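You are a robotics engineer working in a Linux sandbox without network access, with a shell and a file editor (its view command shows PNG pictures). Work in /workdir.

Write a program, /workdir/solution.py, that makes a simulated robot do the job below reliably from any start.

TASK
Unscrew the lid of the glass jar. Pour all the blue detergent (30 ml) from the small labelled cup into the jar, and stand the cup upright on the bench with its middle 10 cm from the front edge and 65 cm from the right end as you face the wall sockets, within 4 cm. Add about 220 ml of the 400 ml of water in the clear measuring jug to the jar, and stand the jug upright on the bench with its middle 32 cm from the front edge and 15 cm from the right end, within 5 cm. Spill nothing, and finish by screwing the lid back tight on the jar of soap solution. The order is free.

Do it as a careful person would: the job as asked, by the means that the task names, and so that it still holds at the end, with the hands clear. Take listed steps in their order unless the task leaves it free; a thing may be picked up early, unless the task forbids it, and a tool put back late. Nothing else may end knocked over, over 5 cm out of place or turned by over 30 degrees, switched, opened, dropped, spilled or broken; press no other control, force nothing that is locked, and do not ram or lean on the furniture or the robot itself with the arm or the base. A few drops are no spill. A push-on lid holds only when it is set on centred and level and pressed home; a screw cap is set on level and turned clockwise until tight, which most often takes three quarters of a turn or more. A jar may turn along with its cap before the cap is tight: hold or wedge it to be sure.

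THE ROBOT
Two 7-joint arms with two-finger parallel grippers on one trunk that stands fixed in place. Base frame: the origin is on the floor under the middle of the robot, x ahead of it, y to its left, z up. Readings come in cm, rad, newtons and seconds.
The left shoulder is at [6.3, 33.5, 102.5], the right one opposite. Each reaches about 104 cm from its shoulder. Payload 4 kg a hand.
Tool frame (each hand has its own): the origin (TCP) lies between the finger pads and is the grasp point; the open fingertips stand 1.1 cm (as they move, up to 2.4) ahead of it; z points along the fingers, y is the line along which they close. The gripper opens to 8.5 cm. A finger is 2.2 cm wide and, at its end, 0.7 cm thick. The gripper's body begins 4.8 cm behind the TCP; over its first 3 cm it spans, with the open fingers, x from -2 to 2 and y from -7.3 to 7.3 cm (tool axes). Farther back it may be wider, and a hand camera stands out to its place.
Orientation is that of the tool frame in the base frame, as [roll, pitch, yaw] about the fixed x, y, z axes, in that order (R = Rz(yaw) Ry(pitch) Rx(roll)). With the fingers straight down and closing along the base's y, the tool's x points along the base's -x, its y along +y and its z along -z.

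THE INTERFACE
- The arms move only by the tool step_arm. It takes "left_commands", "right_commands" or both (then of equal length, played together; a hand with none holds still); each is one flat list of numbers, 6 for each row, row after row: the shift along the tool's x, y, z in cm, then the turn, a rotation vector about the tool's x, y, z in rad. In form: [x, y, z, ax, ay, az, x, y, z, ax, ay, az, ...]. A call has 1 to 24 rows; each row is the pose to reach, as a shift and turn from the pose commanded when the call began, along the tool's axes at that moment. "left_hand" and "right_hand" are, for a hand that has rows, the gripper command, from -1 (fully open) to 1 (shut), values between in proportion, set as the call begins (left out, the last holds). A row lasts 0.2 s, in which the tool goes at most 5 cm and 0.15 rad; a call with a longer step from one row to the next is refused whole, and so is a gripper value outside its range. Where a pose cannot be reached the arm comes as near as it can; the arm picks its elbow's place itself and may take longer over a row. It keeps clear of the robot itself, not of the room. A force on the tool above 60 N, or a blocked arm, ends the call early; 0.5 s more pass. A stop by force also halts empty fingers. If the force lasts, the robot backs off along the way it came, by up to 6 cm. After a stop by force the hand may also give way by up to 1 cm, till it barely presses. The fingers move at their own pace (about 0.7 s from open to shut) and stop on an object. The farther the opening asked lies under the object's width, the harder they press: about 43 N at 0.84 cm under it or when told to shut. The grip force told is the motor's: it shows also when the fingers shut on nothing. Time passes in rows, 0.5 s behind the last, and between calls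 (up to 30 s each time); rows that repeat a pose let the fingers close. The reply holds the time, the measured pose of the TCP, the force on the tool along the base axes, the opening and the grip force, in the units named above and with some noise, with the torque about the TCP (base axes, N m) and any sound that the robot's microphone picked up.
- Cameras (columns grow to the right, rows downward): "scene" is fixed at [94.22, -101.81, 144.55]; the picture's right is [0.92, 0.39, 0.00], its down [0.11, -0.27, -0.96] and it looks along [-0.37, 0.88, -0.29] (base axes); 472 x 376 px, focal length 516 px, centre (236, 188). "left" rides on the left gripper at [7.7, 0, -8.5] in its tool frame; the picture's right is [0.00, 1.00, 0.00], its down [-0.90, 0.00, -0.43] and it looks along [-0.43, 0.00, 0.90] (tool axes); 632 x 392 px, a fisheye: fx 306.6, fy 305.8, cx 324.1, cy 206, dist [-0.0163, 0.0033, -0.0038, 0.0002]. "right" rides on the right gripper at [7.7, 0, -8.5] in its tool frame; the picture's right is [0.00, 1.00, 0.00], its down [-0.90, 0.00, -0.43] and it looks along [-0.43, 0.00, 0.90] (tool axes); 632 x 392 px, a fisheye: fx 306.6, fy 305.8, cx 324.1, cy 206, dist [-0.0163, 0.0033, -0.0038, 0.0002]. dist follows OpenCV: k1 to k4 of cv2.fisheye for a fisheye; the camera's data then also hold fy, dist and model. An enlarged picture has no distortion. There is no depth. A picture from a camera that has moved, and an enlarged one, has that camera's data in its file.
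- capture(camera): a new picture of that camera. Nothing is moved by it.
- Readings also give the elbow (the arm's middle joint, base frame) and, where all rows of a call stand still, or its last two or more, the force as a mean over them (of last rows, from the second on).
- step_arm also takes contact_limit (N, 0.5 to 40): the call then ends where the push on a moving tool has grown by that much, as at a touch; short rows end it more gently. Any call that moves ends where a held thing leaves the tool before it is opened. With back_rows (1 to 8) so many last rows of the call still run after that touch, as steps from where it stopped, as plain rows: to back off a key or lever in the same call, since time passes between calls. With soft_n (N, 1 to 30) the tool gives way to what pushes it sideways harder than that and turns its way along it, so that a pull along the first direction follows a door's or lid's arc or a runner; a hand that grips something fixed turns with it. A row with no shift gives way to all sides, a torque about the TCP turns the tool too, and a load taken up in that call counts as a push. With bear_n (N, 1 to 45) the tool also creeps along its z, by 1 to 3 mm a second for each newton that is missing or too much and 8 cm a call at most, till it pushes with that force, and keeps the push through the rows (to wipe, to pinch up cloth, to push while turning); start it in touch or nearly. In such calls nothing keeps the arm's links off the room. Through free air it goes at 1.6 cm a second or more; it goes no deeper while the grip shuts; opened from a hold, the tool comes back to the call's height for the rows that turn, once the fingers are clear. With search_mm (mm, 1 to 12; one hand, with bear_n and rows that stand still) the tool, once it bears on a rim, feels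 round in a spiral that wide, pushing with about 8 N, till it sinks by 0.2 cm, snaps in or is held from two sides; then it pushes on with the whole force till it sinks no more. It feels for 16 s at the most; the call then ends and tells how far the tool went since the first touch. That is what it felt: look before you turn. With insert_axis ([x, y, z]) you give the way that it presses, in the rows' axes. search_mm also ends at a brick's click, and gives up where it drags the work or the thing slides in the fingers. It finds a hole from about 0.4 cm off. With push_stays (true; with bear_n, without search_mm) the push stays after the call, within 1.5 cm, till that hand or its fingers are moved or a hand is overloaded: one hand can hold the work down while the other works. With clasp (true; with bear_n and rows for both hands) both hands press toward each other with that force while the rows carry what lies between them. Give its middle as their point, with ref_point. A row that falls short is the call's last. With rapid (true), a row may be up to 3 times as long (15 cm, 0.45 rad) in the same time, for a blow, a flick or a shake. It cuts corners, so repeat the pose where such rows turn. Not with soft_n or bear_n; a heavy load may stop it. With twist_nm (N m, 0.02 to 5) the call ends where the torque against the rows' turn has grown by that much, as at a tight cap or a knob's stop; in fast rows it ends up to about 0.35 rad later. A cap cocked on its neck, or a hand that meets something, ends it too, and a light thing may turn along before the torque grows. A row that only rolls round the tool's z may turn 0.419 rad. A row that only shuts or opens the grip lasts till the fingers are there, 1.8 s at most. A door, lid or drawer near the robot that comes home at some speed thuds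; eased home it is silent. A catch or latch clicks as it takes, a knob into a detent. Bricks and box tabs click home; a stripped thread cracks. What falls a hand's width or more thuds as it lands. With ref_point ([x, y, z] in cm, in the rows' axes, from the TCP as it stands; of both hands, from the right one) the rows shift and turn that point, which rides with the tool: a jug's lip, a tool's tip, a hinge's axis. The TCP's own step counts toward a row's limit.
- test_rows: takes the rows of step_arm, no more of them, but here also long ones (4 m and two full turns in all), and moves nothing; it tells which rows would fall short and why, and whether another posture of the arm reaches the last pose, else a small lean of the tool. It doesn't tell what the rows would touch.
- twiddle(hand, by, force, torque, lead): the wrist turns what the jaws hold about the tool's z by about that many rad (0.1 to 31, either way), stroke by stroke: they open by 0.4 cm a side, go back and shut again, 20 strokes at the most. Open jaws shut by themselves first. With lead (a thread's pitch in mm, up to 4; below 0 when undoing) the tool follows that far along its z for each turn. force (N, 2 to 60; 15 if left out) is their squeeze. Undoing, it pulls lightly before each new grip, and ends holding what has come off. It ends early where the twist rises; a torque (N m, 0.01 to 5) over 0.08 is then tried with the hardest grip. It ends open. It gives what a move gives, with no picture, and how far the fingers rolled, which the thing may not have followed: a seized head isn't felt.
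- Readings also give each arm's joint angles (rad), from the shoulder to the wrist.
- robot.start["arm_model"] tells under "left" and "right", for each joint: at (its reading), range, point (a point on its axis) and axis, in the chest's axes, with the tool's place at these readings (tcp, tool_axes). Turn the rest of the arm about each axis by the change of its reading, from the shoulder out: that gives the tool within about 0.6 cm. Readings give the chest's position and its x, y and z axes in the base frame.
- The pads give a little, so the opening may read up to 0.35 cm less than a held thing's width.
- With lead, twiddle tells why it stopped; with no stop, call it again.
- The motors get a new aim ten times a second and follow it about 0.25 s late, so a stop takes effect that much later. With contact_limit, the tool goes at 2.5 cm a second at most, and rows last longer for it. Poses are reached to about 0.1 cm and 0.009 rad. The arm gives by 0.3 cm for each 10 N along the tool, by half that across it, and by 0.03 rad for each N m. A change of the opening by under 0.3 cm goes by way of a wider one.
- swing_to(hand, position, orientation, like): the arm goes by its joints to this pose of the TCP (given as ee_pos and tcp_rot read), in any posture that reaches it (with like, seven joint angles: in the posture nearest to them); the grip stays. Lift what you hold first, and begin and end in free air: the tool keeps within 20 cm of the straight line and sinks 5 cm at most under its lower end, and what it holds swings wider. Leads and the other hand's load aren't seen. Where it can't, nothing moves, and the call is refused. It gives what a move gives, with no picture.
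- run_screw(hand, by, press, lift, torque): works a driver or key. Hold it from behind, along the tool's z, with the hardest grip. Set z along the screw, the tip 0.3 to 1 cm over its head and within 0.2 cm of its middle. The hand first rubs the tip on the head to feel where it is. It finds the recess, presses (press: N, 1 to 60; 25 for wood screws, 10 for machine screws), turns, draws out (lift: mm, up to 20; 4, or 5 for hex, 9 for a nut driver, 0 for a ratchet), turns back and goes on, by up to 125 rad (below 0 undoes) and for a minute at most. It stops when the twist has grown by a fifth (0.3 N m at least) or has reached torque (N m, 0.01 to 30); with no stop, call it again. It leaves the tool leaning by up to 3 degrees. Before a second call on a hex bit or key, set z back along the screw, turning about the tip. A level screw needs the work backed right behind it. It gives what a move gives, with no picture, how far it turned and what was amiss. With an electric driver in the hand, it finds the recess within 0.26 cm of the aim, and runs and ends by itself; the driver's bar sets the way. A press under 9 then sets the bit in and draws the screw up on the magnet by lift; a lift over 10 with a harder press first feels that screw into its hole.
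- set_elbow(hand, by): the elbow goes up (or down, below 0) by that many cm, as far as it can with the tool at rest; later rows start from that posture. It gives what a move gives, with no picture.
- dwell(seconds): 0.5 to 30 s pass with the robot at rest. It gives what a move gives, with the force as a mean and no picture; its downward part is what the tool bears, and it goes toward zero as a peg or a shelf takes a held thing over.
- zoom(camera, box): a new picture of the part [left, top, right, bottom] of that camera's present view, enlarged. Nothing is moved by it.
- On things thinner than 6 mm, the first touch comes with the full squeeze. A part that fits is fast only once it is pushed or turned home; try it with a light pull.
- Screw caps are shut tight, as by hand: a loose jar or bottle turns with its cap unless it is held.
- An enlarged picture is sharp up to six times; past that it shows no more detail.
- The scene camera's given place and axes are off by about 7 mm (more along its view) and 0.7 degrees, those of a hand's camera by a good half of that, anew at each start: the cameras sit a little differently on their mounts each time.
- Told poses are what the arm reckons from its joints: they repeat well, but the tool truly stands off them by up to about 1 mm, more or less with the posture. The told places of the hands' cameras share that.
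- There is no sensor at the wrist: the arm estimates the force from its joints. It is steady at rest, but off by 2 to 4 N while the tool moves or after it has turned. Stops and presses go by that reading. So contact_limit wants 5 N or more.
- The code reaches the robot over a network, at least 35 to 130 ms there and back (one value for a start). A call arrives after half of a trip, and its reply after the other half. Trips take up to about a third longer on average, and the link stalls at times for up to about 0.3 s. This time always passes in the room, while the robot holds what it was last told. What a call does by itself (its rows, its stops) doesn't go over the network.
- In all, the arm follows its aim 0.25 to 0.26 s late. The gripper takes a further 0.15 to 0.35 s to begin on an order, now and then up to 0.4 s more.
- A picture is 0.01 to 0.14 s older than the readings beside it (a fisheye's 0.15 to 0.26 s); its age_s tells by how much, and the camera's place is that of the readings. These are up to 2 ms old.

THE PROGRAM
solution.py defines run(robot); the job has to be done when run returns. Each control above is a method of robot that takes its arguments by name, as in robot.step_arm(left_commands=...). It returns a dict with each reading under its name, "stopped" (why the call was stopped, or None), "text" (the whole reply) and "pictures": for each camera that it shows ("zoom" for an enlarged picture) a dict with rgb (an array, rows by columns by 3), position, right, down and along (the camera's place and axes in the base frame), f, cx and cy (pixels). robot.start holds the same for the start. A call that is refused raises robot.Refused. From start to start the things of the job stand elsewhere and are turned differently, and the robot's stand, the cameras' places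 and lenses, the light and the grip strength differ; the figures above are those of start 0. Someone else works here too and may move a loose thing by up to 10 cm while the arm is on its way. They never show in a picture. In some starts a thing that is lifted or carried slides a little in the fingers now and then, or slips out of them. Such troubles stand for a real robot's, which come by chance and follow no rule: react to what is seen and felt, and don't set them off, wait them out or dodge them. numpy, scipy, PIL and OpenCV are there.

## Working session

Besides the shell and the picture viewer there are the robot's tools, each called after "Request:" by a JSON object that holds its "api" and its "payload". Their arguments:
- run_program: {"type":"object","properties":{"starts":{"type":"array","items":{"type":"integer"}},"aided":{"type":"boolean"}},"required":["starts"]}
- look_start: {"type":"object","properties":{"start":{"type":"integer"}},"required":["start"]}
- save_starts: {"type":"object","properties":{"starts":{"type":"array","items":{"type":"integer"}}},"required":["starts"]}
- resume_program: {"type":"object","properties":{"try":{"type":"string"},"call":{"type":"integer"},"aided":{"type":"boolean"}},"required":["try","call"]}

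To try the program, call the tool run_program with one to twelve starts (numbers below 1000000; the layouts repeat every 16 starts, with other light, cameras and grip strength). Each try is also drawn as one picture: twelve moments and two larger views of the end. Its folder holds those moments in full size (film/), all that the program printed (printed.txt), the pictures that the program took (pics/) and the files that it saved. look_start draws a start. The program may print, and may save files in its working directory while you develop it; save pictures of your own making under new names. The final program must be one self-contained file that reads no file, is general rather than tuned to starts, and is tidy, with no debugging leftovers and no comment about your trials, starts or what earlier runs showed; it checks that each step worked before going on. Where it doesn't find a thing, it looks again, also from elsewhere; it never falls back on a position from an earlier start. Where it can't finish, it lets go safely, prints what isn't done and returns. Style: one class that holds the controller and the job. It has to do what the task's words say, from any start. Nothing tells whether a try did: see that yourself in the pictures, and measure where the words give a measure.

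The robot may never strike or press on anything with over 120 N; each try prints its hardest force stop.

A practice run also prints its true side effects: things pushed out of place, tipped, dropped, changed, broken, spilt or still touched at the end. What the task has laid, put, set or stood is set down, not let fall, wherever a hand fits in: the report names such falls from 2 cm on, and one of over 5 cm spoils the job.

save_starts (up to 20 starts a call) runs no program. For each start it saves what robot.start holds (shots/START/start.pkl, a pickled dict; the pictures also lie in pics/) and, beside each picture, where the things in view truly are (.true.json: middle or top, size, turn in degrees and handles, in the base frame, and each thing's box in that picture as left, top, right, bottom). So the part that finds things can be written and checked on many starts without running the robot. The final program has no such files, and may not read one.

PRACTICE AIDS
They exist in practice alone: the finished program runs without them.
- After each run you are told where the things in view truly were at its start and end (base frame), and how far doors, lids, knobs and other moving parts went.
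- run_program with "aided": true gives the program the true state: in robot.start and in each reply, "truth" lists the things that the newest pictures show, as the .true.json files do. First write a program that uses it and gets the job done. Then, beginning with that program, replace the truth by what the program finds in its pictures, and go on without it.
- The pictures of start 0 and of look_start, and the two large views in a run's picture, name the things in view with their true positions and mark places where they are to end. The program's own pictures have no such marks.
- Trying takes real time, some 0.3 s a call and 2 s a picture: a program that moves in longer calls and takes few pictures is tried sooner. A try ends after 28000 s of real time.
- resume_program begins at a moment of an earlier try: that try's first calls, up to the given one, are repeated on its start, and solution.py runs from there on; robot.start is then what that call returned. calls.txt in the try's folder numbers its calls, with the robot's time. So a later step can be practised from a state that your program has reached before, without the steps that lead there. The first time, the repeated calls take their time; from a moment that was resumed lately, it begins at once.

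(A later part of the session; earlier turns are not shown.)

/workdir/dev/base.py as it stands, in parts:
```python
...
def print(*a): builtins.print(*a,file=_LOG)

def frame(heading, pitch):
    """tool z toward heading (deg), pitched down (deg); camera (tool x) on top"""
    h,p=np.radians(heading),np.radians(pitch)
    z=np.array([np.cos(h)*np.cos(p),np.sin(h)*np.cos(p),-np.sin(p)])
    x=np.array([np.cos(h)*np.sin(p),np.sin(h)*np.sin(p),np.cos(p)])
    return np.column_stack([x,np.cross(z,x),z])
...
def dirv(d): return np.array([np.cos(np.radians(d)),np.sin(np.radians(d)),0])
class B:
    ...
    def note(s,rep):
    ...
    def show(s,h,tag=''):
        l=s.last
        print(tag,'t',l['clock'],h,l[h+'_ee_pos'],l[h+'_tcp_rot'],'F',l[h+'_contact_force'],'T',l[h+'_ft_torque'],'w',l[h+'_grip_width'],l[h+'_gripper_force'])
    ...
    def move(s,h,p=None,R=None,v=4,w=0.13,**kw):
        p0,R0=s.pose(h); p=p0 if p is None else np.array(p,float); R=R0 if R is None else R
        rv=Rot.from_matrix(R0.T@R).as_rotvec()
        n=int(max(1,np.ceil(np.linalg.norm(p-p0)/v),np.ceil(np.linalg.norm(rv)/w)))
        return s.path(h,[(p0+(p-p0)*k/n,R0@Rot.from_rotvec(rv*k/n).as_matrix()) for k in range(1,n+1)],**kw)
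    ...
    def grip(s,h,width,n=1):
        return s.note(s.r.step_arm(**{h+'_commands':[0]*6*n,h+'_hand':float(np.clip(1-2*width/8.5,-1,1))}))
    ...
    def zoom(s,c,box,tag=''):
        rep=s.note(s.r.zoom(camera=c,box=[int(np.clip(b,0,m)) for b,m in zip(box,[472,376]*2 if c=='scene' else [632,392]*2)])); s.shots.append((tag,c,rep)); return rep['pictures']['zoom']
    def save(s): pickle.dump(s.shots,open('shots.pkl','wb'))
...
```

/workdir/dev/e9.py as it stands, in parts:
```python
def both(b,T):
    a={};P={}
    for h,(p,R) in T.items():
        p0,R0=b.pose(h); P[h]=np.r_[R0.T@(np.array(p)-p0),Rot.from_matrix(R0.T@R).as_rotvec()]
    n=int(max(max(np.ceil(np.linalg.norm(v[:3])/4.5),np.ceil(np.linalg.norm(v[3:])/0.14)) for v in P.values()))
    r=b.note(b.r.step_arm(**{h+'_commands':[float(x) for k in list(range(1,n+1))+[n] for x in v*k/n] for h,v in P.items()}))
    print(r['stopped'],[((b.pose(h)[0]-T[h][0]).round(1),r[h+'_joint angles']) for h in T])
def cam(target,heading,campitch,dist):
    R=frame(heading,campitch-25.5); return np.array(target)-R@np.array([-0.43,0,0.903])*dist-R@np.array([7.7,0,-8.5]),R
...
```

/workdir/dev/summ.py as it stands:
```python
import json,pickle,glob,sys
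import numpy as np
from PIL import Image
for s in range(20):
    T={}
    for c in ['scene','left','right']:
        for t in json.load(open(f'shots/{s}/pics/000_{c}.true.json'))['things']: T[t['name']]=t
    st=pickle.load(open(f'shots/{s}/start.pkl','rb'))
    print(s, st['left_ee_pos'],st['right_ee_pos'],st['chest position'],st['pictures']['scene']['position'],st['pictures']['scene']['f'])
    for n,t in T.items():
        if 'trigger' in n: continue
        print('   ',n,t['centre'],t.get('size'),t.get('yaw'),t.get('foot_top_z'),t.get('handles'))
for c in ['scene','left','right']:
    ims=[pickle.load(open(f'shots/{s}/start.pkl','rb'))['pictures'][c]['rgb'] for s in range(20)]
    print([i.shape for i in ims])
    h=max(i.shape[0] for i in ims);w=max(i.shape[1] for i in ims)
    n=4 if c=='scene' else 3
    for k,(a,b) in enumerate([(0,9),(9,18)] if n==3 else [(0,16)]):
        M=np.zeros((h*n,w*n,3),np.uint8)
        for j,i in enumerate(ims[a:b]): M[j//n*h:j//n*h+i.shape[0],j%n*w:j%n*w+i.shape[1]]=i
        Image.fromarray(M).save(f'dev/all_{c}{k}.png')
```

View /workdir/dev/m.png

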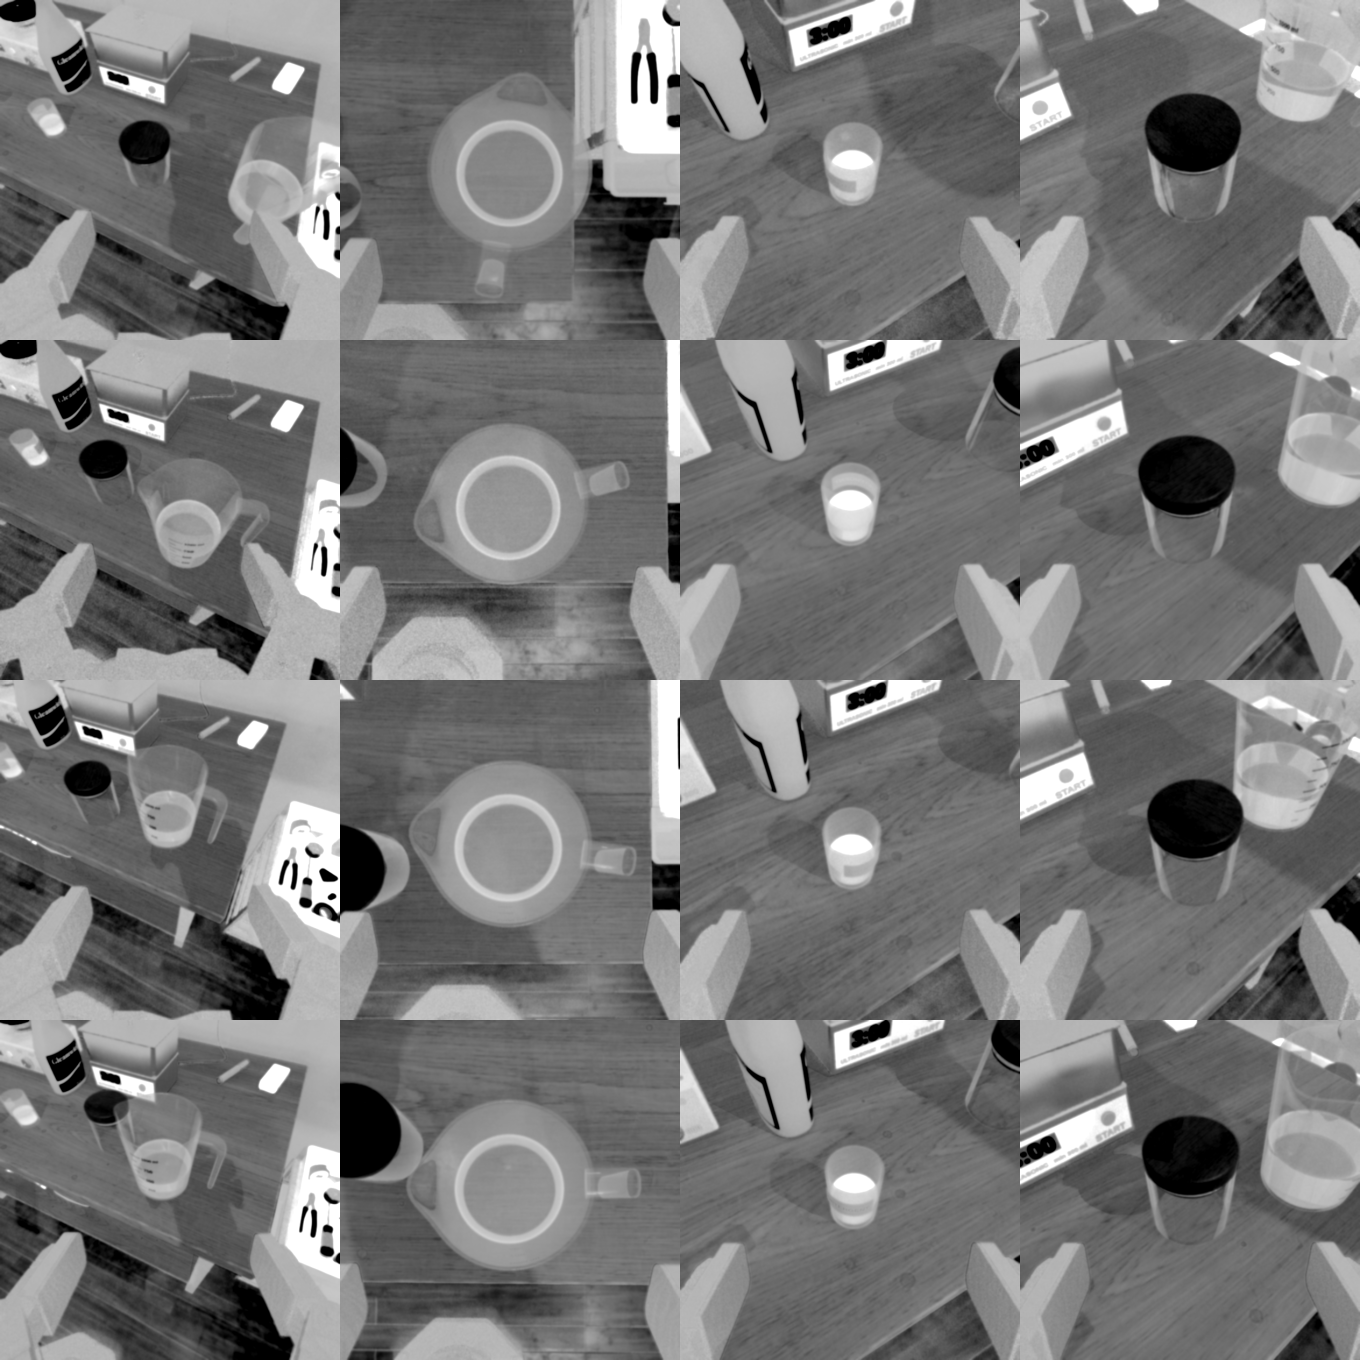

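```bash
cd /workdir; python3 dev/summ.py | grep -E "jug|jar|cup" | sed 's/\[8.0, 8.0, 8.4\]//; s/\[4.8, 4.7, 7.0\]//; s/\[17.3, 12.0, 14.5\]//; s/\[90.0, [0-9.]*\]//g; s/None//g; s/\[\[.*\]\]//; s/  */ /g; s/, 9[0-9.]*\]/]/' | awk '{printf "%s ", $0; if (NR%3==0) print ""}' | head -16; cd dev; cat > see.py <<'E'
import itertools
from collections import namedtuple
import cv2
import numpy as np
from scipy.optimize import least_squares
from scipy.spatial.transform import Rotation
UP = np.array([0.0, 0.0, 1.0]); BENCH=90.0
def toward(degrees):
    angle = np.radians(degrees)
    return np.stack([np.cos(angle), np.sin(angle), 0 * angle], -1)
View = namedtuple("View", "hand tool origin axes focal centre grey tint slope")

def make_view(hand, tool, picture):
    rgb = np.asarray(picture["rgb"], np.uint8)
    light = np.log(rgb.astype(np.float32) + 20)
    tint = cv2.GaussianBlur(light[..., 2] - light[..., 0], (0, 0), 1.4)
    slope = np.dstack(np.gradient(tint)[::-1])
    axes = np.column_stack([picture[key] for key in ("right", "down", "along")])
    centre = np.array([picture["cx"], picture["cy"]]) - 0.5
    return View(hand, tool, np.array(picture["position"], float), axes, picture["f"], centre,
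                cv2.cvtColor(rgb, cv2.COLOR_RGB2GRAY), tint, slope)

def remount(view, error):
    turn = Rotation.from_rotvec(view.tool @ error[:3]).as_matrix()
    return view._replace(origin=view.origin + view.tool @ error[3:], axes=turn @ view.axes)

def project(view, points):
    local = (points - view.origin) @ view.axes
    return view.focal * local[..., :2] / np.maximum(local[..., 2:], 0.01) + view.centre

def on_bench(view, pixels):
    rays = np.c_[(pixels - view.centre) / view.focal, np.ones(len(pixels))] @ view.axes.T
    return view.origin + rays * (BENCH - view.origin[2]) / rays[:, 2:]

def sample(image, pixels):
    return cv2.remap(image, np.clip(pixels, -9, 9999).astype(np.float32), None, cv2.INTER_LINEAR)

def bench_grid(xs, ys):
    return np.stack(np.broadcast_arrays(xs[:, None], ys[None], BENCH), -1)

def mount_errors(views):
    step = 0.07
    grid = bench_grid(np.arange(40, 100, step), np.arange(-50, 50, step))
    sift, marks = cv2.SIFT_create(2500, contrastThreshold=0.008), []
    for view in views:
        flat = sample(view.grey, project(view, grid))
        spots, looks = sift.detectAndCompute(flat, cv2.erode(np.uint8(flat > 0), np.ones((15, 15))))
        places = grid[0, 0] + step * np.array([[*spot.pt[::-1], 0] for spot in spots]).reshape(-1, 3)
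        marks.append((places, looks))
    pairs = []
    for i, j in itertools.combinations(range(len(views)), 2):
        (here, these), (there, those) = marks[i], marks[j]
        if min(len(here), len(there)) < 10:
            continue
        same = [(here[a.queryIdx], there[a.trainIdx]) for a, b in cv2.BFMatcher().knnMatch(these, those, k=2)
                if a.distance < 0.75 * b.distance and np.linalg.norm(here[a.queryIdx] - there[a.trainIdx]) < 3]
        if len(same) > 8:
            same = np.array(same)
            pairs.append((i, j, project(views[i], same[:, 0]), project(views[j], same[:, 1])))
    usual = np.repeat([0.005, 0.3], 3)
    def split(x):
        return {"left": x[:6] * usual, "right": x[6:] * usual}
    def gaps(x):
        errors = split(x)
        seen = [remount(view, errors[view.hand]) for view in views]
        return np.concatenate([0.03 * x] + [(on_bench(seen[i], a) - on_bench(seen[j], b))[:, :2].ravel()
                                            for i, j, a, b in pairs])
    fit = least_squares(gaps, np.zeros(12), loss="soft_l1", f_scale=0.05)
    fit = least_squares(gaps, fit.x, loss="cauchy", f_scale=0.05)
    print([(i,j,len(a)) for i,j,a,b in pairs], np.median(abs(fit.fun)).round(3), fit.x.round(1))
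    return split(fit.x)
E
cat > v2.py <<'E'
from see import *
import pickle,time
D={}
for s in range(96,104):
    S=pickle.load(open(f'../runs/016_start{s}/shots.pkl','rb')); V={};T={}
    for t,c,r in S:
        V[t,c]=make_view(c,Rotation.from_euler('xyz',r[c+'_tcp_rot']).as_matrix(),r['pictures']['zoom'])
        for x in r['truth']: T[x['name']]=x
    t0=time.time(); E=mount_errors([v for k,v in V.items() if k[0][0]=='s']); print(s,time.time()-t0)
    D[s]=({k:remount(v,E[v.hand]) for k,v in V.items()},T)
pickle.dump(D,open('D.pkl','wb'))
E
python3 v2.py
```

```text
 coin jar [58.1, -1.2] -48.0   detergent cup [58.0, 19.7] -85.0   measuring jug [51.7, -18.7] -166.0  
 coin jar [61.2, -15.4] 0.0   detergent cup [61.9, 8.1] -169.0   measuring jug [62.5, -35.5] 170.0  
 coin jar [66.8, -5.6] -146.0   detergent cup [66.3, 12.9] 176.0   measuring jug [64.3, -24.6] -27.0  
 coin jar [62.1, -7.0] -90.0   detergent cup [61.8, 13.1] 47.0   measuring jug [58.4, -26.1] -75.0  
 coin jar [64.1, -13.1] 64.0   detergent cup [64.4, 10.1] 63.0   measuring jug [62.7, -36.2] -27.0  
 coin jar [65.2, -2.1] 11.0   detergent cup [66.4, 23.7] -80.0   measuring jug [67.1, -18.4] -98.0  
 coin jar [62.1, 3.0] -90.0   detergent cup [59.1, 19.5] 54.0   measuring jug [65.7, -14.0] -113.0  
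 coin jar [69.4, -3.2] 100.0   detergent cup [66.2, 18.9] -137.0   measuring jug [64.8, -18.1] -88.0  
 coin jar [61.5, 0.0] -123.0   detergent cup [59.5, 16.9] -99.0   measuring jug [58.9, -20.1] 31.0  
 coin jar [61.7, -12.5] -63.0   detergent cup [63.7, 9.0] -35.0   measuring jug [63.1, -36.2] -172.0  
 coin jar [62.8, 6.0] -134.0   detergent cup [61.0, 21.2] 141.0   measuring jug [62.4, -27.4] 177.0  
 coin jar [58.0, -4.3] 158.0   detergent cup [59.7, 12.9] 56.0   measuring jug [55.4, -31.2] 127.0  
 coin jar [58.8, -1.1] -169.0   detergent cup [56.0, 16.8] 93.0   measuring jug [60.6, -22.9] -161.0  
 coin jar [55.5, -4.0] 146.0   detergent cup [58.3, 23.2] 79.0   measuring jug [60.3, -22.3] -67.0  
 coin jar [57.1, -13.9] -99.0   detergent cup [58.4, 9.0] 96.0   measuring jug [56.3, -35.1] -79.0  
 coin jar [67.0, -5.5] 50.0   detergent cup [67.8, 18.0] 150.0   measuring jug [63.9, -26.8] -173.0  Traceback (most recent call last):
  File "/workdir/dev/v2.py", line 7, in <module>
    V[t,c]=make_view(c,Rotation.from_euler('xyz',r[c+'_tcp_rot']).as_matrix(),r['pictures']['zoom'])
                                                 ~^^^^^^^^^^^^^^
KeyError: 'left_tcp_rot'
```

```bash
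cd /workdir/dev; sed -i "s/Rotation.from_euler('xyz',r\[c+'_tcp_rot'\]).as_matrix()/np.column_stack([r['pictures']['zoom'][k] for k in ('right','down','along')])/" v2.py; python3 v2.py; python3 -c "
import pickle
S=pickle.load(open('../runs/016_start96/shots.pkl','rb')); r=S[0][2]; print(r.keys(), r['text']); print({k:v for k,v in r['pictures']['zoom'].items() if k!='rgb'})
S=pickle.load(open('../runs/014_start12/shots.pkl','rb'))
for t,c,r in S[2:5]:
  for p in r['pictures'].values(): print(t,c,{k:v for k,v in p.items() if k!='rgb'})
"
```

```text
[(0, 1, 51), (0, 2, 227), (0, 4, 166), (0, 5, 24), (0, 6, 322), (0, 7, 41), (1, 3, 49), (1, 4, 14), (1, 5, 100), (1, 6, 46), (1, 7, 192), (2, 4, 193), (2, 6, 114), (2, 7, 16), (3, 4, 10), (3, 5, 131), (3, 6, 13), (3, 7, 52), (4, 5, 85), (4, 6, 127), (4, 7, 29), (5, 6, 43), (5, 7, 121), (6, 7, 73)] 0.045 [ 0.1 -0.3  0.2  0.1  0.8  0.2  1.8 -0.5  0.5 -0.1  1.1 -0.5]
96 3.1173529624938965
[(0, 1, 48), (0, 2, 145), (0, 4, 101), (0, 6, 193), (0, 7, 48), (1, 3, 161), (1, 4, 26), (1, 5, 189), (1, 6, 36), (1, 7, 247), (2, 4, 161), (2, 6, 104), (2, 7, 28), (3, 4, 13), (3, 5, 193), (3, 6, 17), (3, 7, 67), (4, 5, 75), (4, 6, 75), (4, 7, 44), (5, 6, 32), (5, 7, 156), (6, 7, 118)] 0.059 [-0.3 -0.4 -0.1 -0.5  0.7 -1.9  2.6  0.4 -0.1 -0.6  0.6  0.6]
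97 2.975116014480591
[(0, 1, 16), (0, 2, 112), (0, 4, 106), (0, 5, 17), (0, 6, 242), (0, 7, 27), (1, 2, 11), (1, 3, 83), (1, 4, 22), (1, 5, 126), (1, 6, 43), (1, 7, 199), (2, 4, 172), (2, 6, 90), (2, 7, 28), (3, 5, 160), (3, 6, 9), (3, 7, 87), (4, 5, 46), (4, 6, 96), (4, 7, 30), (5, 6, 21), (5, 7, 148), (6, 7, 68)] 0.069 [ 0.7  0.9  0.9  0.5 -0.5  2.2 -0.3 -0.5 -0.2 -0.6  0.3  0.6]
98 3.6363348960876465
[(0, 1, 25), (0, 2, 444), (0, 4, 425), (0, 6, 540), (0, 7, 31), (1, 2, 10), (1, 3, 29), (1, 4, 45), (1, 5, 57), (1, 6, 58), (1, 7, 129), (2, 4, 452), (2, 6, 296), (2, 7, 24), (3, 4, 11), (3, 5, 46), (3, 6, 21), (3, 7, 22), (4, 5, 41), (4, 6, 345), (4, 7, 47), (5, 6, 18), (5, 7, 52), (6, 7, 56)] 0.037 [-0.5  0.1 -0.2  0.4  0.  -2.1 -0.7 -0.4  0.6  0.3  0.5 -1.5]
99 3.088660478591919
[(0, 1, 91), (0, 2, 323), (0, 4, 241), (0, 5, 26), (0, 6, 381), (0, 7, 99), (1, 3, 154), (1, 4, 56), (1, 5, 184), (1, 6, 142), (1, 7, 312), (2, 4, 318), (2, 6, 206), (2, 7, 46), (3, 4, 17), (3, 5, 202), (3, 6, 37), (3, 7, 65), (4, 5, 100), (4, 6, 223), (4, 7, 106), (5, 6, 100), (5, 7, 163), (6, 7, 258)] 0.056 [-1.8  2.1  1.1 -1.3 -0.  -0.9 -0.1 -0.3  0.6  0.8  0.  -1.8]
100 3.109234571456909
[(0, 1, 51), (0, 2, 152), (0, 4, 137), (0, 6, 253), (0, 7, 63), (1, 2, 17), (1, 3, 36), (1, 4, 32), (1, 5, 73), (1, 6, 61), (1, 7, 158), (2, 4, 210), (2, 6, 106), (2, 7, 53), (3, 5, 63), (3, 7, 25), (4, 5, 61), (4, 6, 140), (4, 7, 77), (5, 6, 17), (5, 7, 56), (6, 7, 111)] 0.055 [-0.1 -0.4  0.7 -0.8 -0.8 -2.2 -0.3  1.2  0.5 -0.4  0.6  0.4]
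101 2.952481746673584
[(0, 1, 83), (0, 2, 249), (0, 4, 187), (0, 5, 21), (0, 6, 315), (0, 7, 83), (1, 3, 127), (1, 4, 29), (1, 5, 162), (1, 6, 84), (1, 7, 357), (2, 4, 271), (2, 6, 98), (2, 7, 24), (3, 4, 12), (3, 5, 144), (3, 6, 16), (3, 7, 98), (4, 5, 87), (4, 6, 122), (4, 7, 63), (5, 6, 44), (5, 7, 184), (6, 7, 134)] 0.05 [ 0.2  0.7 -0.8 -1.  -0.3 -0.7 -0.1  1.2  0.2  0.1  0.7 -1.8]
102 3.0858874320983887
[(0, 1, 56), (0, 2, 264), (0, 4, 247), (0, 5, 9), (0, 6, 364), (0, 7, 67), (1, 2, 40), (1, 3, 139), (1, 4, 75), (1, 5, 168), (1, 6, 100), (1, 7, 257), (2, 4, 361), (2, 6, 154), (2, 7, 51), (3, 5, 232), (3, 7, 93), (4, 5, 78), (4, 6, 183), (4, 7, 101), (5, 6, 18), (5, 7, 109), (6, 7, 134)] 0.038 [ 1.9  0.1  0.6 -1.4  0.8 -1.  -0.5  0.  -0.3  0.4 -0.2  2.7]
103 3.034365653991699
dict_keys(['stopped', 'text', '1.30 times; it has an f, cx and cy of its own', 'truth', 'pictures']) 1.30 times; it has an f, cx and cy of its own
{'position': array([ 40.42,  21.98, 128.4 ]), 'right': array([1.0e-04, 1.0e+00, 1.2e-03]), 'down': array([ 9.033e-01, -7.000e-04,  4.288e-01]), 'along': array([ 0.4288,  0.001 , -0.9033]), 'f': 399.3, 'cx': 316.1, 'cy': 315.8, 'age_s': 0.208}
 right {'position': array([ 40.18, -25.59, 103.22]), 'right': array([-0.0038,  0.0043, -1.    ]), 'down': array([0.1715, 0.9852, 0.0036]), 'along': array([ 0.9852, -0.1715, -0.0045]), 'f': 306.6, 'cx': 324.1, 'cy': 206.0, 'fy': 305.8, 'dist': array([-0.0163,  0.0033, -0.0038,  0.0002]), 'model': 'fisheye', 'age_s': 0.251}
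pre right {'position': array([ 41.83, -26.88, 103.09]), 'right': array([-0.0014, -0.0037, -1.    ]), 'down': array([ 0.163 ,  0.9867, -0.0039]), 'along': array([ 9.867e-01, -1.630e-01, -8.000e-04]), 'f': 501.3, 'cx': 316.0, 'cy': 227.6, 'age_s': 0.257}
in right {'position': array([ 45.94, -29.78, 103.07]), 'right': array([ 0.0047,  0.0068, -1.    ]), 'down': array([0.1636, 0.9865, 0.0075]), 'along': array([ 0.9865, -0.1636,  0.0035]), 'f': 501.3, 'cx': 316.0, 'cy': 227.6, 'age_s': 0.23}
```

```bash
cd /workdir/dev; python3 - <<'E'
s=open('see.py').read()
s=s.replace('"hand tool origin axes focal centre grey tint slope"','"hand origin axes focal centre grey tint"').replace('def make_view(hand, tool, picture)','def make_view(hand, picture)')
s=s.replace('''    tint = cv2.GaussianBlur(light[..., 2] - light[..., 0], (0, 0), 1.4)
    slope = np.dstack(np.gradient(tint)[::-1])
''','').replace('View(hand, tool,','View(hand,').replace('tint, slope)','light[..., 2] - light[..., 0])')
s=s.replace('''    turn = Rotation.from_rotvec(view.tool @ error[:3]).as_matrix()
    return view._replace(origin=view.origin + view.tool @ error[3:], axes=turn @ view.axes)''','''    return view._replace(origin=view.origin + view.axes @ error[3:],
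                         axes=view.axes @ Rotation.from_rotvec(error[:3]).as_matrix())''')
s+='''
Drum = namedtuple("Drum", "low high low_radius high_radius sign")
def silhouette(drum, feet, eye):
    """Points on the outline of an upright drum at each of `feet`, their tangents and outward normals."""
    out = toward(np.arange(0, 360, 7.5))
    flare = (drum.high_radius - drum.low_radius) / (drum.high - drum.low)
    to_eye = eye - feet
    wall = drum.low_radius + flare * (to_eye[:, 2] - drum.low)
    near = to_eye @ out.T > wall[:, None]
    share = np.where(near, 0.0, 1.0)
    out = np.broadcast_to(out, share.shape + (3,))
    distance = np.hypot(to_eye[:, 0], to_eye[:, 1])
    count = int(np.median((drum.high - drum.low) / drum.high_radius * 7 * np.maximum(distance - wall, 0) / np.linalg.norm(to_eye, axis=1)))
    bearing = np.degrees(np.arctan2(to_eye[:, 1], to_eye[:, 0]))
    spread = np.degrees(np.arccos(np.minimum(wall / (distance + 1e-6), 1)))
    sides = toward(bearing[:, None] + spread[:, None] * np.repeat([-1, 1], count))
    out = np.concatenate([out, sides], 1)
    share = np.c_[share, np.tile((np.arange(count) + 0.5) / max(count, 1), (len(feet), 2))][..., None]
    points = feet[:, None] + drum.low * UP + drum.low_radius * out + share * (drum.high - drum.low) * (UP + flare * out)
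    along = np.concatenate([np.cross(UP, out[:, :48]), UP + flare * sides], 1)
    return points, along, drum.sign * out

def contrast(view, points, along, inward_bluer, blur):
    """Mean strength (-1 to 1) of the step in tint across each row of edge points."""
    pixels = project(view, points)
    tangent = project(view, points + 0.01 * along) - pixels
    normal = tangent[..., ::-1] * [1, -1] / (np.linalg.norm(tangent, axis=-1, keepdims=True) + 1e-9)
    normal *= np.sign(((project(view, points + 0.01 * inward_bluer) - pixels) * normal).sum(-1, keepdims=True))
    sigma = max(1.4, blur * view.focal / np.linalg.norm(points.mean((0, 1)) - view.origin))
    slope = np.dstack(np.gradient(cv2.GaussianBlur(view.tint, (0, 0), sigma))[::-1])
    step = -2.5 * np.hypot(sigma, 1.4) * (sample(slope, pixels) * normal).sum(-1)
    return (step / (abs(step) + 0.05)).mean(-1)

def fit_drums(views, drums, middle, span):
    for step in (0.3, 0.08, 0.02):
        xs, ys = (np.arange(-half, half + step / 2, step) for half in np.broadcast_to(span, 2))
        feet = bench_grid(xs, ys).reshape(-1, 3) + middle - BENCH * UP
        score = np.mean([contrast(view, *silhouette(drum, feet, view.origin), step / 2) for view in views for drum in drums], 0)
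        if step==0.3: far=np.linalg.norm(feet-feet[score.argmax()],axis=1)>1.5; second=(score.max(),score[far].max() if far.any() else 0)
        middle, span = feet[score.argmax()], 1.5 * step
    return middle, score.max(), second
LID = [Drum(8.4, 10.0, 4.0, 4.0, -1)]
GLASS = [Drum(0.1, 8.4, 4.0, 4.0, 1)]
CUP = [Drum(0.0, 7.0, 2.35, 2.35, 1),Drum(0.4, 2.8, 2.1, 2.1, 1)]
JUG = [Drum(0.0, 14.45, 5.0, 5.96, 1),Drum(0.3, 5.53, 4.75, 5.09, 1)]
'''
open('see.py','w').write(s)
E
sed -i "s/make_view(c,np.column_stack(.*along')\]),/make_view(c,/" v2.py; python3 v2.py >/dev/null; cat > v3.py <<'E'
from see import *
import pickle,time
np.set_printoptions(precision=2,suppress=True,linewidth=200)
D=pickle.load(open('D.pkl','rb')); acc=[]
for s,(V,T) in D.items():
    for n,m,keys in (('coin jar',LID,[('jar','left'),('jar','right')]),('coin jar',GLASS,[('jar','left')]),('detergent cup',CUP,[('cup','left')]),('measuring jug',JUG,[('jug','right')])):
        c=np.array(T[n]['centre'])-(1.4*toward(T[n]['yaw']) if m is JUG else 0); c[2]=90
        t0=time.time(); o=''
        if m is not GLASS:
            p,sc,se=fit_drums([v for k,v in V.items() if k[0] in('s0','s3')],m,np.array([62,-5,90.]),[13,38]); o=f'{(p-c)[:2]} {np.array(se)} {time.time()-t0:.1f}s |'
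        for k in keys:
            p,sc,se=fit_drums([V[k]],m,c+[.13,.21,0],11); o+=f' {(p-c)[:2]} {sc:.2f} {np.array(se)}'
        print(s,n[-3:],o)
    y=T[n]['yaw']; a=np.arange(-8,12,0.02); b=np.arange(-7,7,0.02)
    acc.append([sample(V[k].tint,project(V[k],p+z*UP+a[None,:,None]*toward(y)+b[:,None,None]*toward(y+90))) for z in (14.45,13.85)])
A=np.median(np.array([[i-np.median(i) for i in a] for a in acc]),0); im=np.hstack([A[0][:,:600],A[1][:,600:]])
im=cv2.cvtColor(np.clip(im*450+140,0,255).astype(np.uint8),cv2.COLOR_GRAY2BGR)
for x in range(0,1000,50):
    for y in range(0,700,50): cv2.circle(im,(x,y),2 if (x==400 or y==350) else 1,(0,0,255),-1)
cv2.imwrite('m.png',im)
E
python3 v3.py
```

```text
96 jar [0.01 0.01] [0.7  0.28] 1.0s | [-0.18  0.16] 0.67 [0.76 0.34] [-0.02  0.08] 0.67 [0.81 0.2 ]
96 jar  [10.52  6.16] 0.22 [0.26 0.24]
96 cup [0.05 0.03] [0.47 0.22] 3.1s | [ 0.16 -0.08] 0.68 [0.76 0.44]
96 jug [0.09 0.15] [0.43 0.14] 2.7s | [0.1 0.2] 0.64 [0.61 0.2 ]
97 jar [ 0.05 -0.11] [0.6  0.22] 1.1s | [-0.12  0.12] 0.65 [0.79 0.3 ] [ 0.02 -0.18] 0.75 [0.77 0.28]
97 jar  [-2.18 -7.62] 0.19 [0.21 0.19]
97 cup [ 0.19 -0.05] [0.7  0.22] 3.2s | [ 0.18 -0.14] 0.71 [0.75 0.44]
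97 jug [0.13 0.07] [0.26 0.15] 2.6s | [0.12 0.02] 0.59 [0.61 0.2 ]
98 jar [0.03 0.21] [0.56 0.24] 1.1s | [-0.04  0.34] 0.68 [0.78 0.29] [-0.12  0.18] 0.79 [0.82 0.28]
98 jar  [10.14  2.08] 0.22 [0.26 0.19]
98 cup [0.15 0.21] [0.64 0.22] 3.0s | [0.24 0.16] 0.69 [0.74 0.39]
98 jug [-0.06  0.21] [0.48 0.15] 2.5s | [-0.08  0.22] 0.55 [0.6 0.2]
99 jar [ 0.09 -0.05] [0.63 0.24] 1.2s | [-0.02  0.1 ] 0.76 [0.82 0.27] [-0.14  0.  ] 0.73 [0.83 0.24]
99 jar  [9.98 3.36] 0.25 [0.31 0.21]
99 cup [0.21 0.11] [0.63 0.24] 2.8s | [0.14 0.  ] 0.75 [0.79 0.44]
99 jug [-0.17  0.1 ] [0.39 0.13] 2.3s | [-0.14  0.2 ] 0.68 [0.65 0.2 ]
100 jar [-0.11 -0.11] [0.6  0.24] 1.0s | [-0.28  0.24] 0.70 [0.79 0.27] [-0.08 -0.18] 0.85 [0.84 0.3 ]
100 jar  [7.96 6.66] 0.19 [0.23 0.23]
100 cup [0.01 0.09] [0.68 0.3 ] 2.8s | [0.   0.06] 0.74 [0.78 0.46]
100 jug [-0.22 -0.03] [0.28 0.16] 2.5s | [-0.06 -0.02] 0.51 [0.61 0.2 ]
101 jar [-0.05 -0.09] [0.72 0.24] 1.1s | [-0.2   0.04] 0.66 [0.81 0.28] [-0.04 -0.14] 0.84 [0.83 0.24]
101 jar  [-7.56  2.16] 0.18 [0.2 0.2]
101 cup [ 0.03 -0.03] [0.51 0.29] 3.0s | [ 0.02 -0.14] 0.70 [0.75 0.38]
101 jug [-0.04 -0.04] [0.54 0.17] 2.5s | [0.04 0.02] 0.56 [0.6 0.2]
102 jar [-0.05 -0.07] [0.73 0.22] 0.9s | [-0.12 -0.02] 0.75 [0.84 0.28] [-0.1  -0.28] 0.83 [0.86 0.23]
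102 jar  [9.88 3.04] 0.25 [0.3 0.2]
102 cup [ 0.05 -0.01] [0.47 0.27] 2.5s | [ 0.04 -0.1 ] 0.72 [0.76 0.45]
102 jug [ 0.12 -0.16] [0.54 0.17] 2.3s | [ 0.12 -0.14] 0.61 [0.58 0.2 ]
103 jar [0.11 0.15] [0.48 0.25] 1.0s | [0.1 0.1] 0.68 [0.75 0.35] [-0.08  0.08] 0.83 [0.85 0.28]
103 jar  [ -5.1  -10.56] 0.25 [0.3  0.26]
103 cup [0.23 0.21] [0.56 0.22] 2.6s | [0.2  0.12] 0.70 [0.76 0.38]
103 jug [0.16 0.13] [0.52 0.15] 2.4s | [0.08 0.2 ] 0.52 [0.58 0.21]
```

View /workdir/dev/m.png

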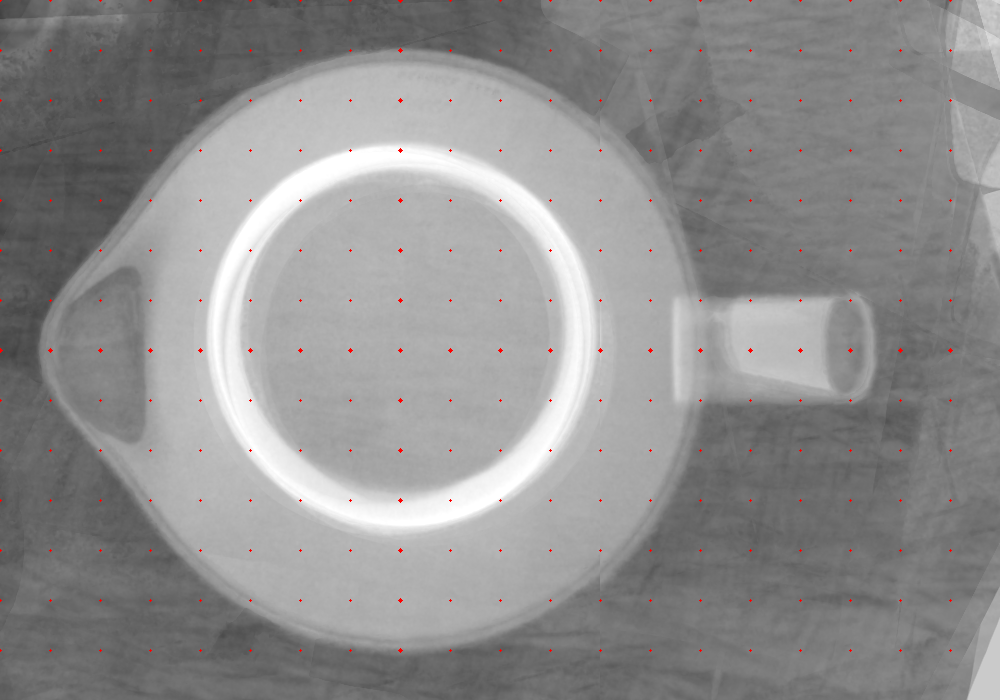

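```bash
cd /workdir; cat > dev/e10.py <<'E'
def run(robot):
    b=B(robot); UP=np.array([0,0,1.]); t0=time.time()
    def z(h,half,tag,up=0):
        p=robot.start['pictures'][h]; b.zoom(h,[p['cx']-half,p['cy']-half-up,p['cx']+half,p['cy']+half-up],tag)
    def tr(h,tag,*n):
        b.show(h,tag); print('    ',b.last[h+'_joint angles'],[(b.T[k]['centre'],b.T[k]['yaw'],b.T[k]['tilt']) for k in n])
    V=[lambda s:([48,22*s,120],frame(180,90)),lambda s:([54,16*s,120],frame(-90*s,90)),lambda s:cam([60,20*s-5,90],0,88,42),lambda s:cam([60,14*s-5,90],-25*s,58,42)]
    V[1]=lambda s:([54,24*s,120],frame(-90*s,90))
    for k,v in enumerate(V):
        both(b,{'left':v(1),'right':v(-1)}); robot.dwell(seconds=0.5)
        for h in('left','right'): z(h,155,'s%d'%k,35)
    jar=np.array(b.T['coin jar']['centre']); jar[2]=90
    cup=np.array(b.T['detergent cup']['centre']); cup[2]=90
    both(b,{'left':([50,35,120],frame(0,70)),'right':([50,-35,120],frame(0,70))})
    both(b,{'left':([50,35,120],frame(0,5)),'right':([50,-35,120],frame(0,70))})
    hd=-20; R=frame(hd,10); g=jar+[0,0,4.8]
    b.move('left',g-8*dirv(hd)+[0,0,17],R);  b.move('left',g-8*dirv(hd),R); robot.dwell(seconds=0.5); z('left',155,'prejar',35); tr('left','pre')
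    b.move('left',g,R,v=1); b.grip('left',0); tr('left','hold','coin jar'); z('left',190,'holdjar')
    l=jar+[0,0,9.9]
    b.move('right',l+[0,0,14],frame(hd-40,90)); robot.dwell(seconds=0.5); z('right',155,'prelid14',35); b.move('right',l+[0,0,5],frame(hd-40,90)); robot.dwell(seconds=0.5); z('right',155,'prelid5',35); b.move('right',l,frame(hd-40,90),v=1)
    b.grip('right',0); z('right',190,'lidheld'); b.turn('right',l,UP,80,shift=[0,0,0.2]); b.move('right',l+3*UP); tr('right','off','lid'); robot.dwell(seconds=0.5); z('left',190,'lidup'); z('right',190,'lidup')
    b.move('right',l+14*UP); b.move('right',[50,-35,120],frame(0,90)); z('left',190,'holdopen')
    b.grip('left',8.5); b.move('left',g-8*dirv(hd),R,v=2); robot.dwell(seconds=0.5); z('left',155,'preopen',35); b.move('left',g-8*dirv(hd)+17*UP,R)
    for h_,p_,d_ in ((-20,40,34),(-30,55,32),(-30,70,32),(-30,88,34)):
        both(b,{'left':cam(jar+4*UP,h_,p_,d_)}); robot.dwell(seconds=0.5); z('left',130,'open%d'%p_)
    both(b,{'left':cam(jar+[5,6,4],-30,88,34)}); robot.dwell(seconds=0.5); z('left',130,'openoff')
    both(b,{'left':([50,35,120],frame(0,70))}); both(b,{'left':([50,35,120],frame(0,5))})
    hd=-55; R=frame(hd,15); g=cup+4.3*UP
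    b.move('left',g-7*dirv(hd)+15*UP,R); b.move('left',g-7*dirv(hd),R); tr('left','precup'); robot.dwell(seconds=0.5); z('left',155,'precup',35); b.move('left',g,R,v=1)
    b.grip('left',0); tr('left','cup','detergent cup')
    b.move('left',g+12*UP,R,v=2); tr('left','lift','detergent cup'); z('left',150,'cupheld')
    hd=-20; R=frame(hd,15); d=dirv(hd-90)
    lip=jar-1.0*d+13.2*UP
    b.move('left',lip-2.3*d-2.7*UP+3*UP,R); tr('left','over','detergent cup'); z('left',190,'cupover')
    b.turn('left',lip+3*UP,dirv(hd),55,shift=-3*UP); tr('left','55','detergent cup'); z('left',190,'cup55')
    b.turn('left',lip,dirv(hd),75,w=0.04); tr('left','130','detergent cup'); z('left',190,'cup130')
    b.note(robot.dwell(seconds=4)); z('left',190,'cup130b')
    b.turn('left',lip,dirv(hd),-130,shift=5*UP); z('left',150,'cupempty')
    hd=-55; R=frame(hd,15); g=np.array([60,22,94.3])
    b.move('left',g+12*UP,R); b.move('left',g+2*UP,R); b.move('left',g-0.3*UP,R,v=0.3,contact_limit=6); tr('left','set','detergent cup')
    b.grip('left',8.5); b.move('left',g-7*dirv(hd),R); robot.dwell(seconds=0.5); z('left',155,'postcup',35); b.move('left',g-7*dirv(hd)+15*UP,R)
    both(b,{'left':cam(g,-40,60,28)}); robot.dwell(seconds=0.5); z('left',130,'cupend')
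    for h_,p_,d_ in ((-30,88,34),(-30,55,32),(-20,40,34),(-20,22,24),(-20,12,24)):
        both(b,{'left':cam(jar+(4 if p_>25 else 8)*UP,h_,p_,d_)}); robot.dwell(seconds=0.5); z('left',130,'det%d'%p_)
    print(time.time()-t0)
    b.save()
E
(cat dev/base.py; sed '/^def run/,$d' dev/e9.py; cat dev/e10.py) > solution.py
```

```text
(no output)
```

Request:
{"api": "run_program", "payload": {"starts": [105,115], "aided": true}}

```text
start 105: the program ran to its end; ended at 137 s after 109 calls; force stops 0; side effects: coin jar/cap is still touched; picture: runs/017_start105/film.png
truly, at the start (base frame, cm): coin jar middle [61.7, -12.5, 94.2], turned -63.0 degrees; detergent cup middle [63.7, 9.0, 93.5], turned -35.0 degrees; measuring jug middle [63.1, -36.2, 97.2], turned -172.0 degrees; lid middle [61.7, -12.5, 98.7], turned -63.0 degrees; spray bottle trigger middle [73.3, 14.5, 112.5], turned to -0.0 degrees (shut 0.0, open 20.0)
truly, at the end (base frame, cm): coin jar middle [61.7, -12.5, 94.2], turned -63.0 degrees; detergent cup middle [60.1, 21.9, 93.5], turned -34.0 degrees; measuring jug middle [63.1, -36.2, 97.2], turned -172.0 degrees; lid middle [50.1, -35.0, 118.6], turned -18.0 degrees; bath start key middle [78.2, -7.5, 94.6], slid to -0.0 (shut 0.0, open 0.3); right side bench drawer middle [69.4, -0.9, 77.8], slid to 0.0 (shut 0.0, open 41.5); spray bottle trigger middle [73.3, 14.5, 112.5], turned to -0.0 degrees (shut 0.0, open 20.0); spray bottle middle [77.0, 14.5, 103.5], turned 0.0 degrees; bath lid middle [85.0, -2.0, 105.0], turned -90.0 degrees; ultrasonic bath middle [85.0, -2.0, 96.8], turned -90.0 degrees
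truly, parts that move: spray bottle trigger turns from 0 (shut) to 20 (open) degrees: -0 at the start, -0 to -0 on the way, -0 at the end; test stand speed knob turns from 0 (shut) to 270 (open) degrees: 0 at the start, 0 to 0 on the way, 0 at the end; bath start key slides from 0 (shut) to 3 (open) mm: -0 at the start, -0 to -0 on the way, -0 at the end; test flywheel turns from 0 (shut) to 360 (open) degrees: -0 at the start, -0 to -0 on the way, -0 at the end; test stand run key slides from 0 (shut) to 3 (open) mm: -0 at the start, -0 to -0 on the way, -0 at the end; kitchen scale tare button slides from 0 (shut) to 2 (open) mm: -0 at the start, -0 to -0 on the way, -0 at the end; right side bench drawer slides from 0 (shut) to 415 (open) mm: 0 at the start, 0 to 0 on the way, 0 at the end

start 115: the program ran to its end; ended at 139 s after 109 calls; force stops 0; side effects: coin jar/cap is still touched; picture: runs/017_start115/film.png
truly, at the start (base frame, cm): coin jar middle [62.1, -7.0, 94.2], turned -90.0 degrees; detergent cup middle [61.8, 13.1, 93.5], turned 47.0 degrees; measuring jug middle [58.4, -26.1, 97.2], turned -75.0 degrees; lid middle [62.1, -7.0, 98.7], turned -90.0 degrees; spray bottle trigger middle [73.3, 14.5, 112.5], turned to -0.0 degrees (shut 0.0, open 20.0)
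truly, at the end (base frame, cm): coin jar middle [62.2, -6.9, 94.2], turned -89.0 degrees; detergent cup middle [60.1, 21.8, 93.5], turned 48.0 degrees; measuring jug middle [58.4, -26.1, 97.2], turned -75.0 degrees; lid middle [49.8, -34.9, 118.7], turned -30.0 degrees; right side bench drawer middle [69.4, -0.9, 77.8], slid to 0.0 (shut 0.0, open 41.5); bath start key middle [78.2, -7.5, 94.6], slid to -0.0 (shut 0.0, open 0.3); spray bottle trigger middle [73.3, 14.5, 112.5], turned to -0.0 degrees (shut 0.0, open 20.0); spray bottle middle [77.0, 14.5, 103.5], turned 0.0 degrees; ultrasonic bath middle [85.0, -2.0, 96.8], turned -90.0 degrees; bath lid middle [85.0, -2.0, 105.0], turned -90.0 degrees; test stand speed knob middle [76.2, 26.5, 93.9], turned to 0.0 degrees (shut 0.0, open 270.0); test stand run key middle [76.7, 33.1, 94.3], slid to -0.0 (shut 0.0, open 0.3)
truly, parts that move: spray bottle trigger turns from 0 (shut) to 20 (open) degrees: -0 at the start, -0 to -0 on the way, -0 at the end; test stand speed knob turns from 0 (shut) to 270 (open) degrees: 0 at the start, 0 to 0 on the way, 0 at the end; test stand run key slides from 0 (shut) to 3 (open) mm: -0 at the start, -0 to -0 on the way, -0 at the end; bath start key slides from 0 (shut) to 3 (open) mm: -0 at the start, -0 to -0 on the way, -0 at the end; test flywheel turns from 0 (shut) to 360 (open) degrees: -0 at the start, -0 to -0 on the way, -0 at the end; kitchen scale tare button slides from 0 (shut) to 2 (open) mm: -0 at the start, -0 to -0 on the way, -0 at the end; right side bench drawer slides from 0 (shut) to 415 (open) mm: 0 at the start, 0 to 0 on the way, 0 at the end
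```

```bash
cd /workdir/dev; grep -v "^None" ../runs/017_start115/log.txt | cut -c1-170; grep -E '!!|STOP' ../runs/017_start105/log.txt; cat > sh.py <<'E'
import pickle,sys,numpy as np,cv2
# sh.py run size ncols mode tags...
S=pickle.load(open(f'../runs/{sys.argv[1]}/shots.pkl','rb')); z,n=int(sys.argv[2]),int(sys.argv[3]); ims=[]
for t,c,r in S:
    if t in sys.argv[5:]:
        rgb=r['pictures']['zoom']['rgb']; g=np.log(rgb.astype(np.float32)+20); C=cv2.GaussianBlur(g[...,2]-g[...,0],(0,0),1.2)
        for m in sys.argv[4]:
            im=rgb[...,::-1] if m=='c' else cv2.cvtColor(np.clip((C-np.median(C))*300+110,0,255).astype(np.uint8),cv2.COLOR_GRAY2BGR)
            im=cv2.resize(im,(z,z),interpolation=cv2.INTER_AREA); cv2.putText(im,t,(3,14),0,0.5,(0,0,255),1); ims.append(im)
ims+=[0*ims[0]]*(-len(ims)%n)
cv2.imwrite('m.png',np.vstack([np.hstack(ims[i:i+n]) for i in range(0,len(ims),n)]))
E
python3 sh.py 017_start115 250 6 c prejar holdjar prelid14 prelid5 lidheld lidup holdopen preopen open40 open55 open70 open88 openoff precup cupheld cupover cup55 cup130 cup130b cupempty postcup cupend det88 det55 det40 det22 det12
```

```text
pre t 25.2 left [54.55, -4.29, 94.83] [-3.124, -1.396, -0.368] F [0.4, -3.2, -5.8] T [0.11, -0.83, 0.47] w 8.53 0.0
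     [0.365, 1.038, -0.813, 2.22, -0.506, -1.681, 0.621] []
hold t 30.5 left [62.15, -6.96, 94.91] [3.13, -1.403, -0.34] F [0.9, -3.4, -6.1] T [-0.04, -0.74, 0.36] w 7.91 35.0
     [0.304, 1.049, -0.777, 1.993, -0.428, -1.442, 0.7] [([62.2, -6.9, 94.2], -89.0, 0)]
   !! heard: pop 40.4 pop
off t 44.8 right [62.08, -7.04, 102.94] [-3.14, 0.002, 0.349] F [-2.3, 1.2, -0.5] T [0.03, -0.37, 0.04] w 7.91 35.2
     [0.496, 0.81, 0.204, 0.689, -0.15, 1.655, -0.019] [([62.0, -7.0, 101.6], -9.0, 0)]
precup t 78.7 left [57.79, 18.86, 94.29] [-3.129, -1.309, -0.974] F [2.7, -1.6, -4.6] T [-0.24, -0.41, 0.04] w 8.53 0.0
     [-1.07, 1.452, -1.401, 2.124, -0.623, -0.098, 2.164] []
cup t 84.1 left [61.77, 13.2, 94.27] [-3.131, -1.306, -0.97] F [1.0, -1.5, -5.0] T [-0.35, -0.48, 0.1] w 4.59 33.7
     [-0.883, 1.491, -1.442, 2.033, -0.593, -0.213, 2.114] [([61.9, 13.1, 93.5], 48.0, 0)]
lift t 86.0 left [61.91, 13.12, 106.37] [3.14, -1.311, -0.958] F [1.2, -2.4, -6.5] T [-0.36, -0.45, 0.32] w 4.59 33.5
     [-0.911, 1.121, -1.482, 1.972, -0.803, -0.035, 1.974] [([62.0, 13.0, 105.6], 48.0, 0)]
over t 88.2 left [63.25, -3.85, 103.41] [-3.141, -1.304, -0.342] F [2.4, -4.1, -5.7] T [0.17, -0.72, 0.53] w 4.59 33.7
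     [-0.002, 1.037, -1.283, 1.977, -0.62, -1.358, 1.168] [([63.4, -3.9, 102.6], 83.0, 0)]
55 t 90.8 left [63.65, -2.68, 103.54] [-1.752, -0.59, -1.602] F [0.2, -4.3, -6.1] T [0.1, -0.83, 0.53] w 4.59 33.8
     [0.278, 0.908, -0.911, 1.93, -0.717, -1.501, 1.813] [([64.0, -2.1, 103.1], 92.0, 55)]
130 t 98.7 left [62.62, -5.53, 106.8] [-1.351, 0.665, -1.578] F [-0.7, -4.2, -3.7] T [-0.39, -0.58, 0.39] w 4.59 33.4
     [0.635, 0.895, -0.408, 1.904, -0.632, -1.648, 2.735] [([62.9, -5.0, 107.3], -130.0, 130)]
STOP stopped in row 8 (left hand): the force on the tool changed by as much as was asked; the commanded pose now lies on the row's line, as far along as the tool got
set t 115.2 left [59.99, 21.93, 94.26] [-3.129, -1.311, -0.97] F [1.7, 0.5, 1.3] T [0.03, -0.01, -0.07] w 4.59 33.2
     [-1.1, 1.412, -1.356, 2.026, -0.066, 0.054, 1.604] [([60.1, 21.8, 93.5], 48.0, 0)]
405.32096886634827
   !! heard: pop 44.5 pop
STOP stopped in row 8 (left hand): the force on the tool changed by as much as was asked; the commanded pose now lies on the row's line, as far along as the tool got
```

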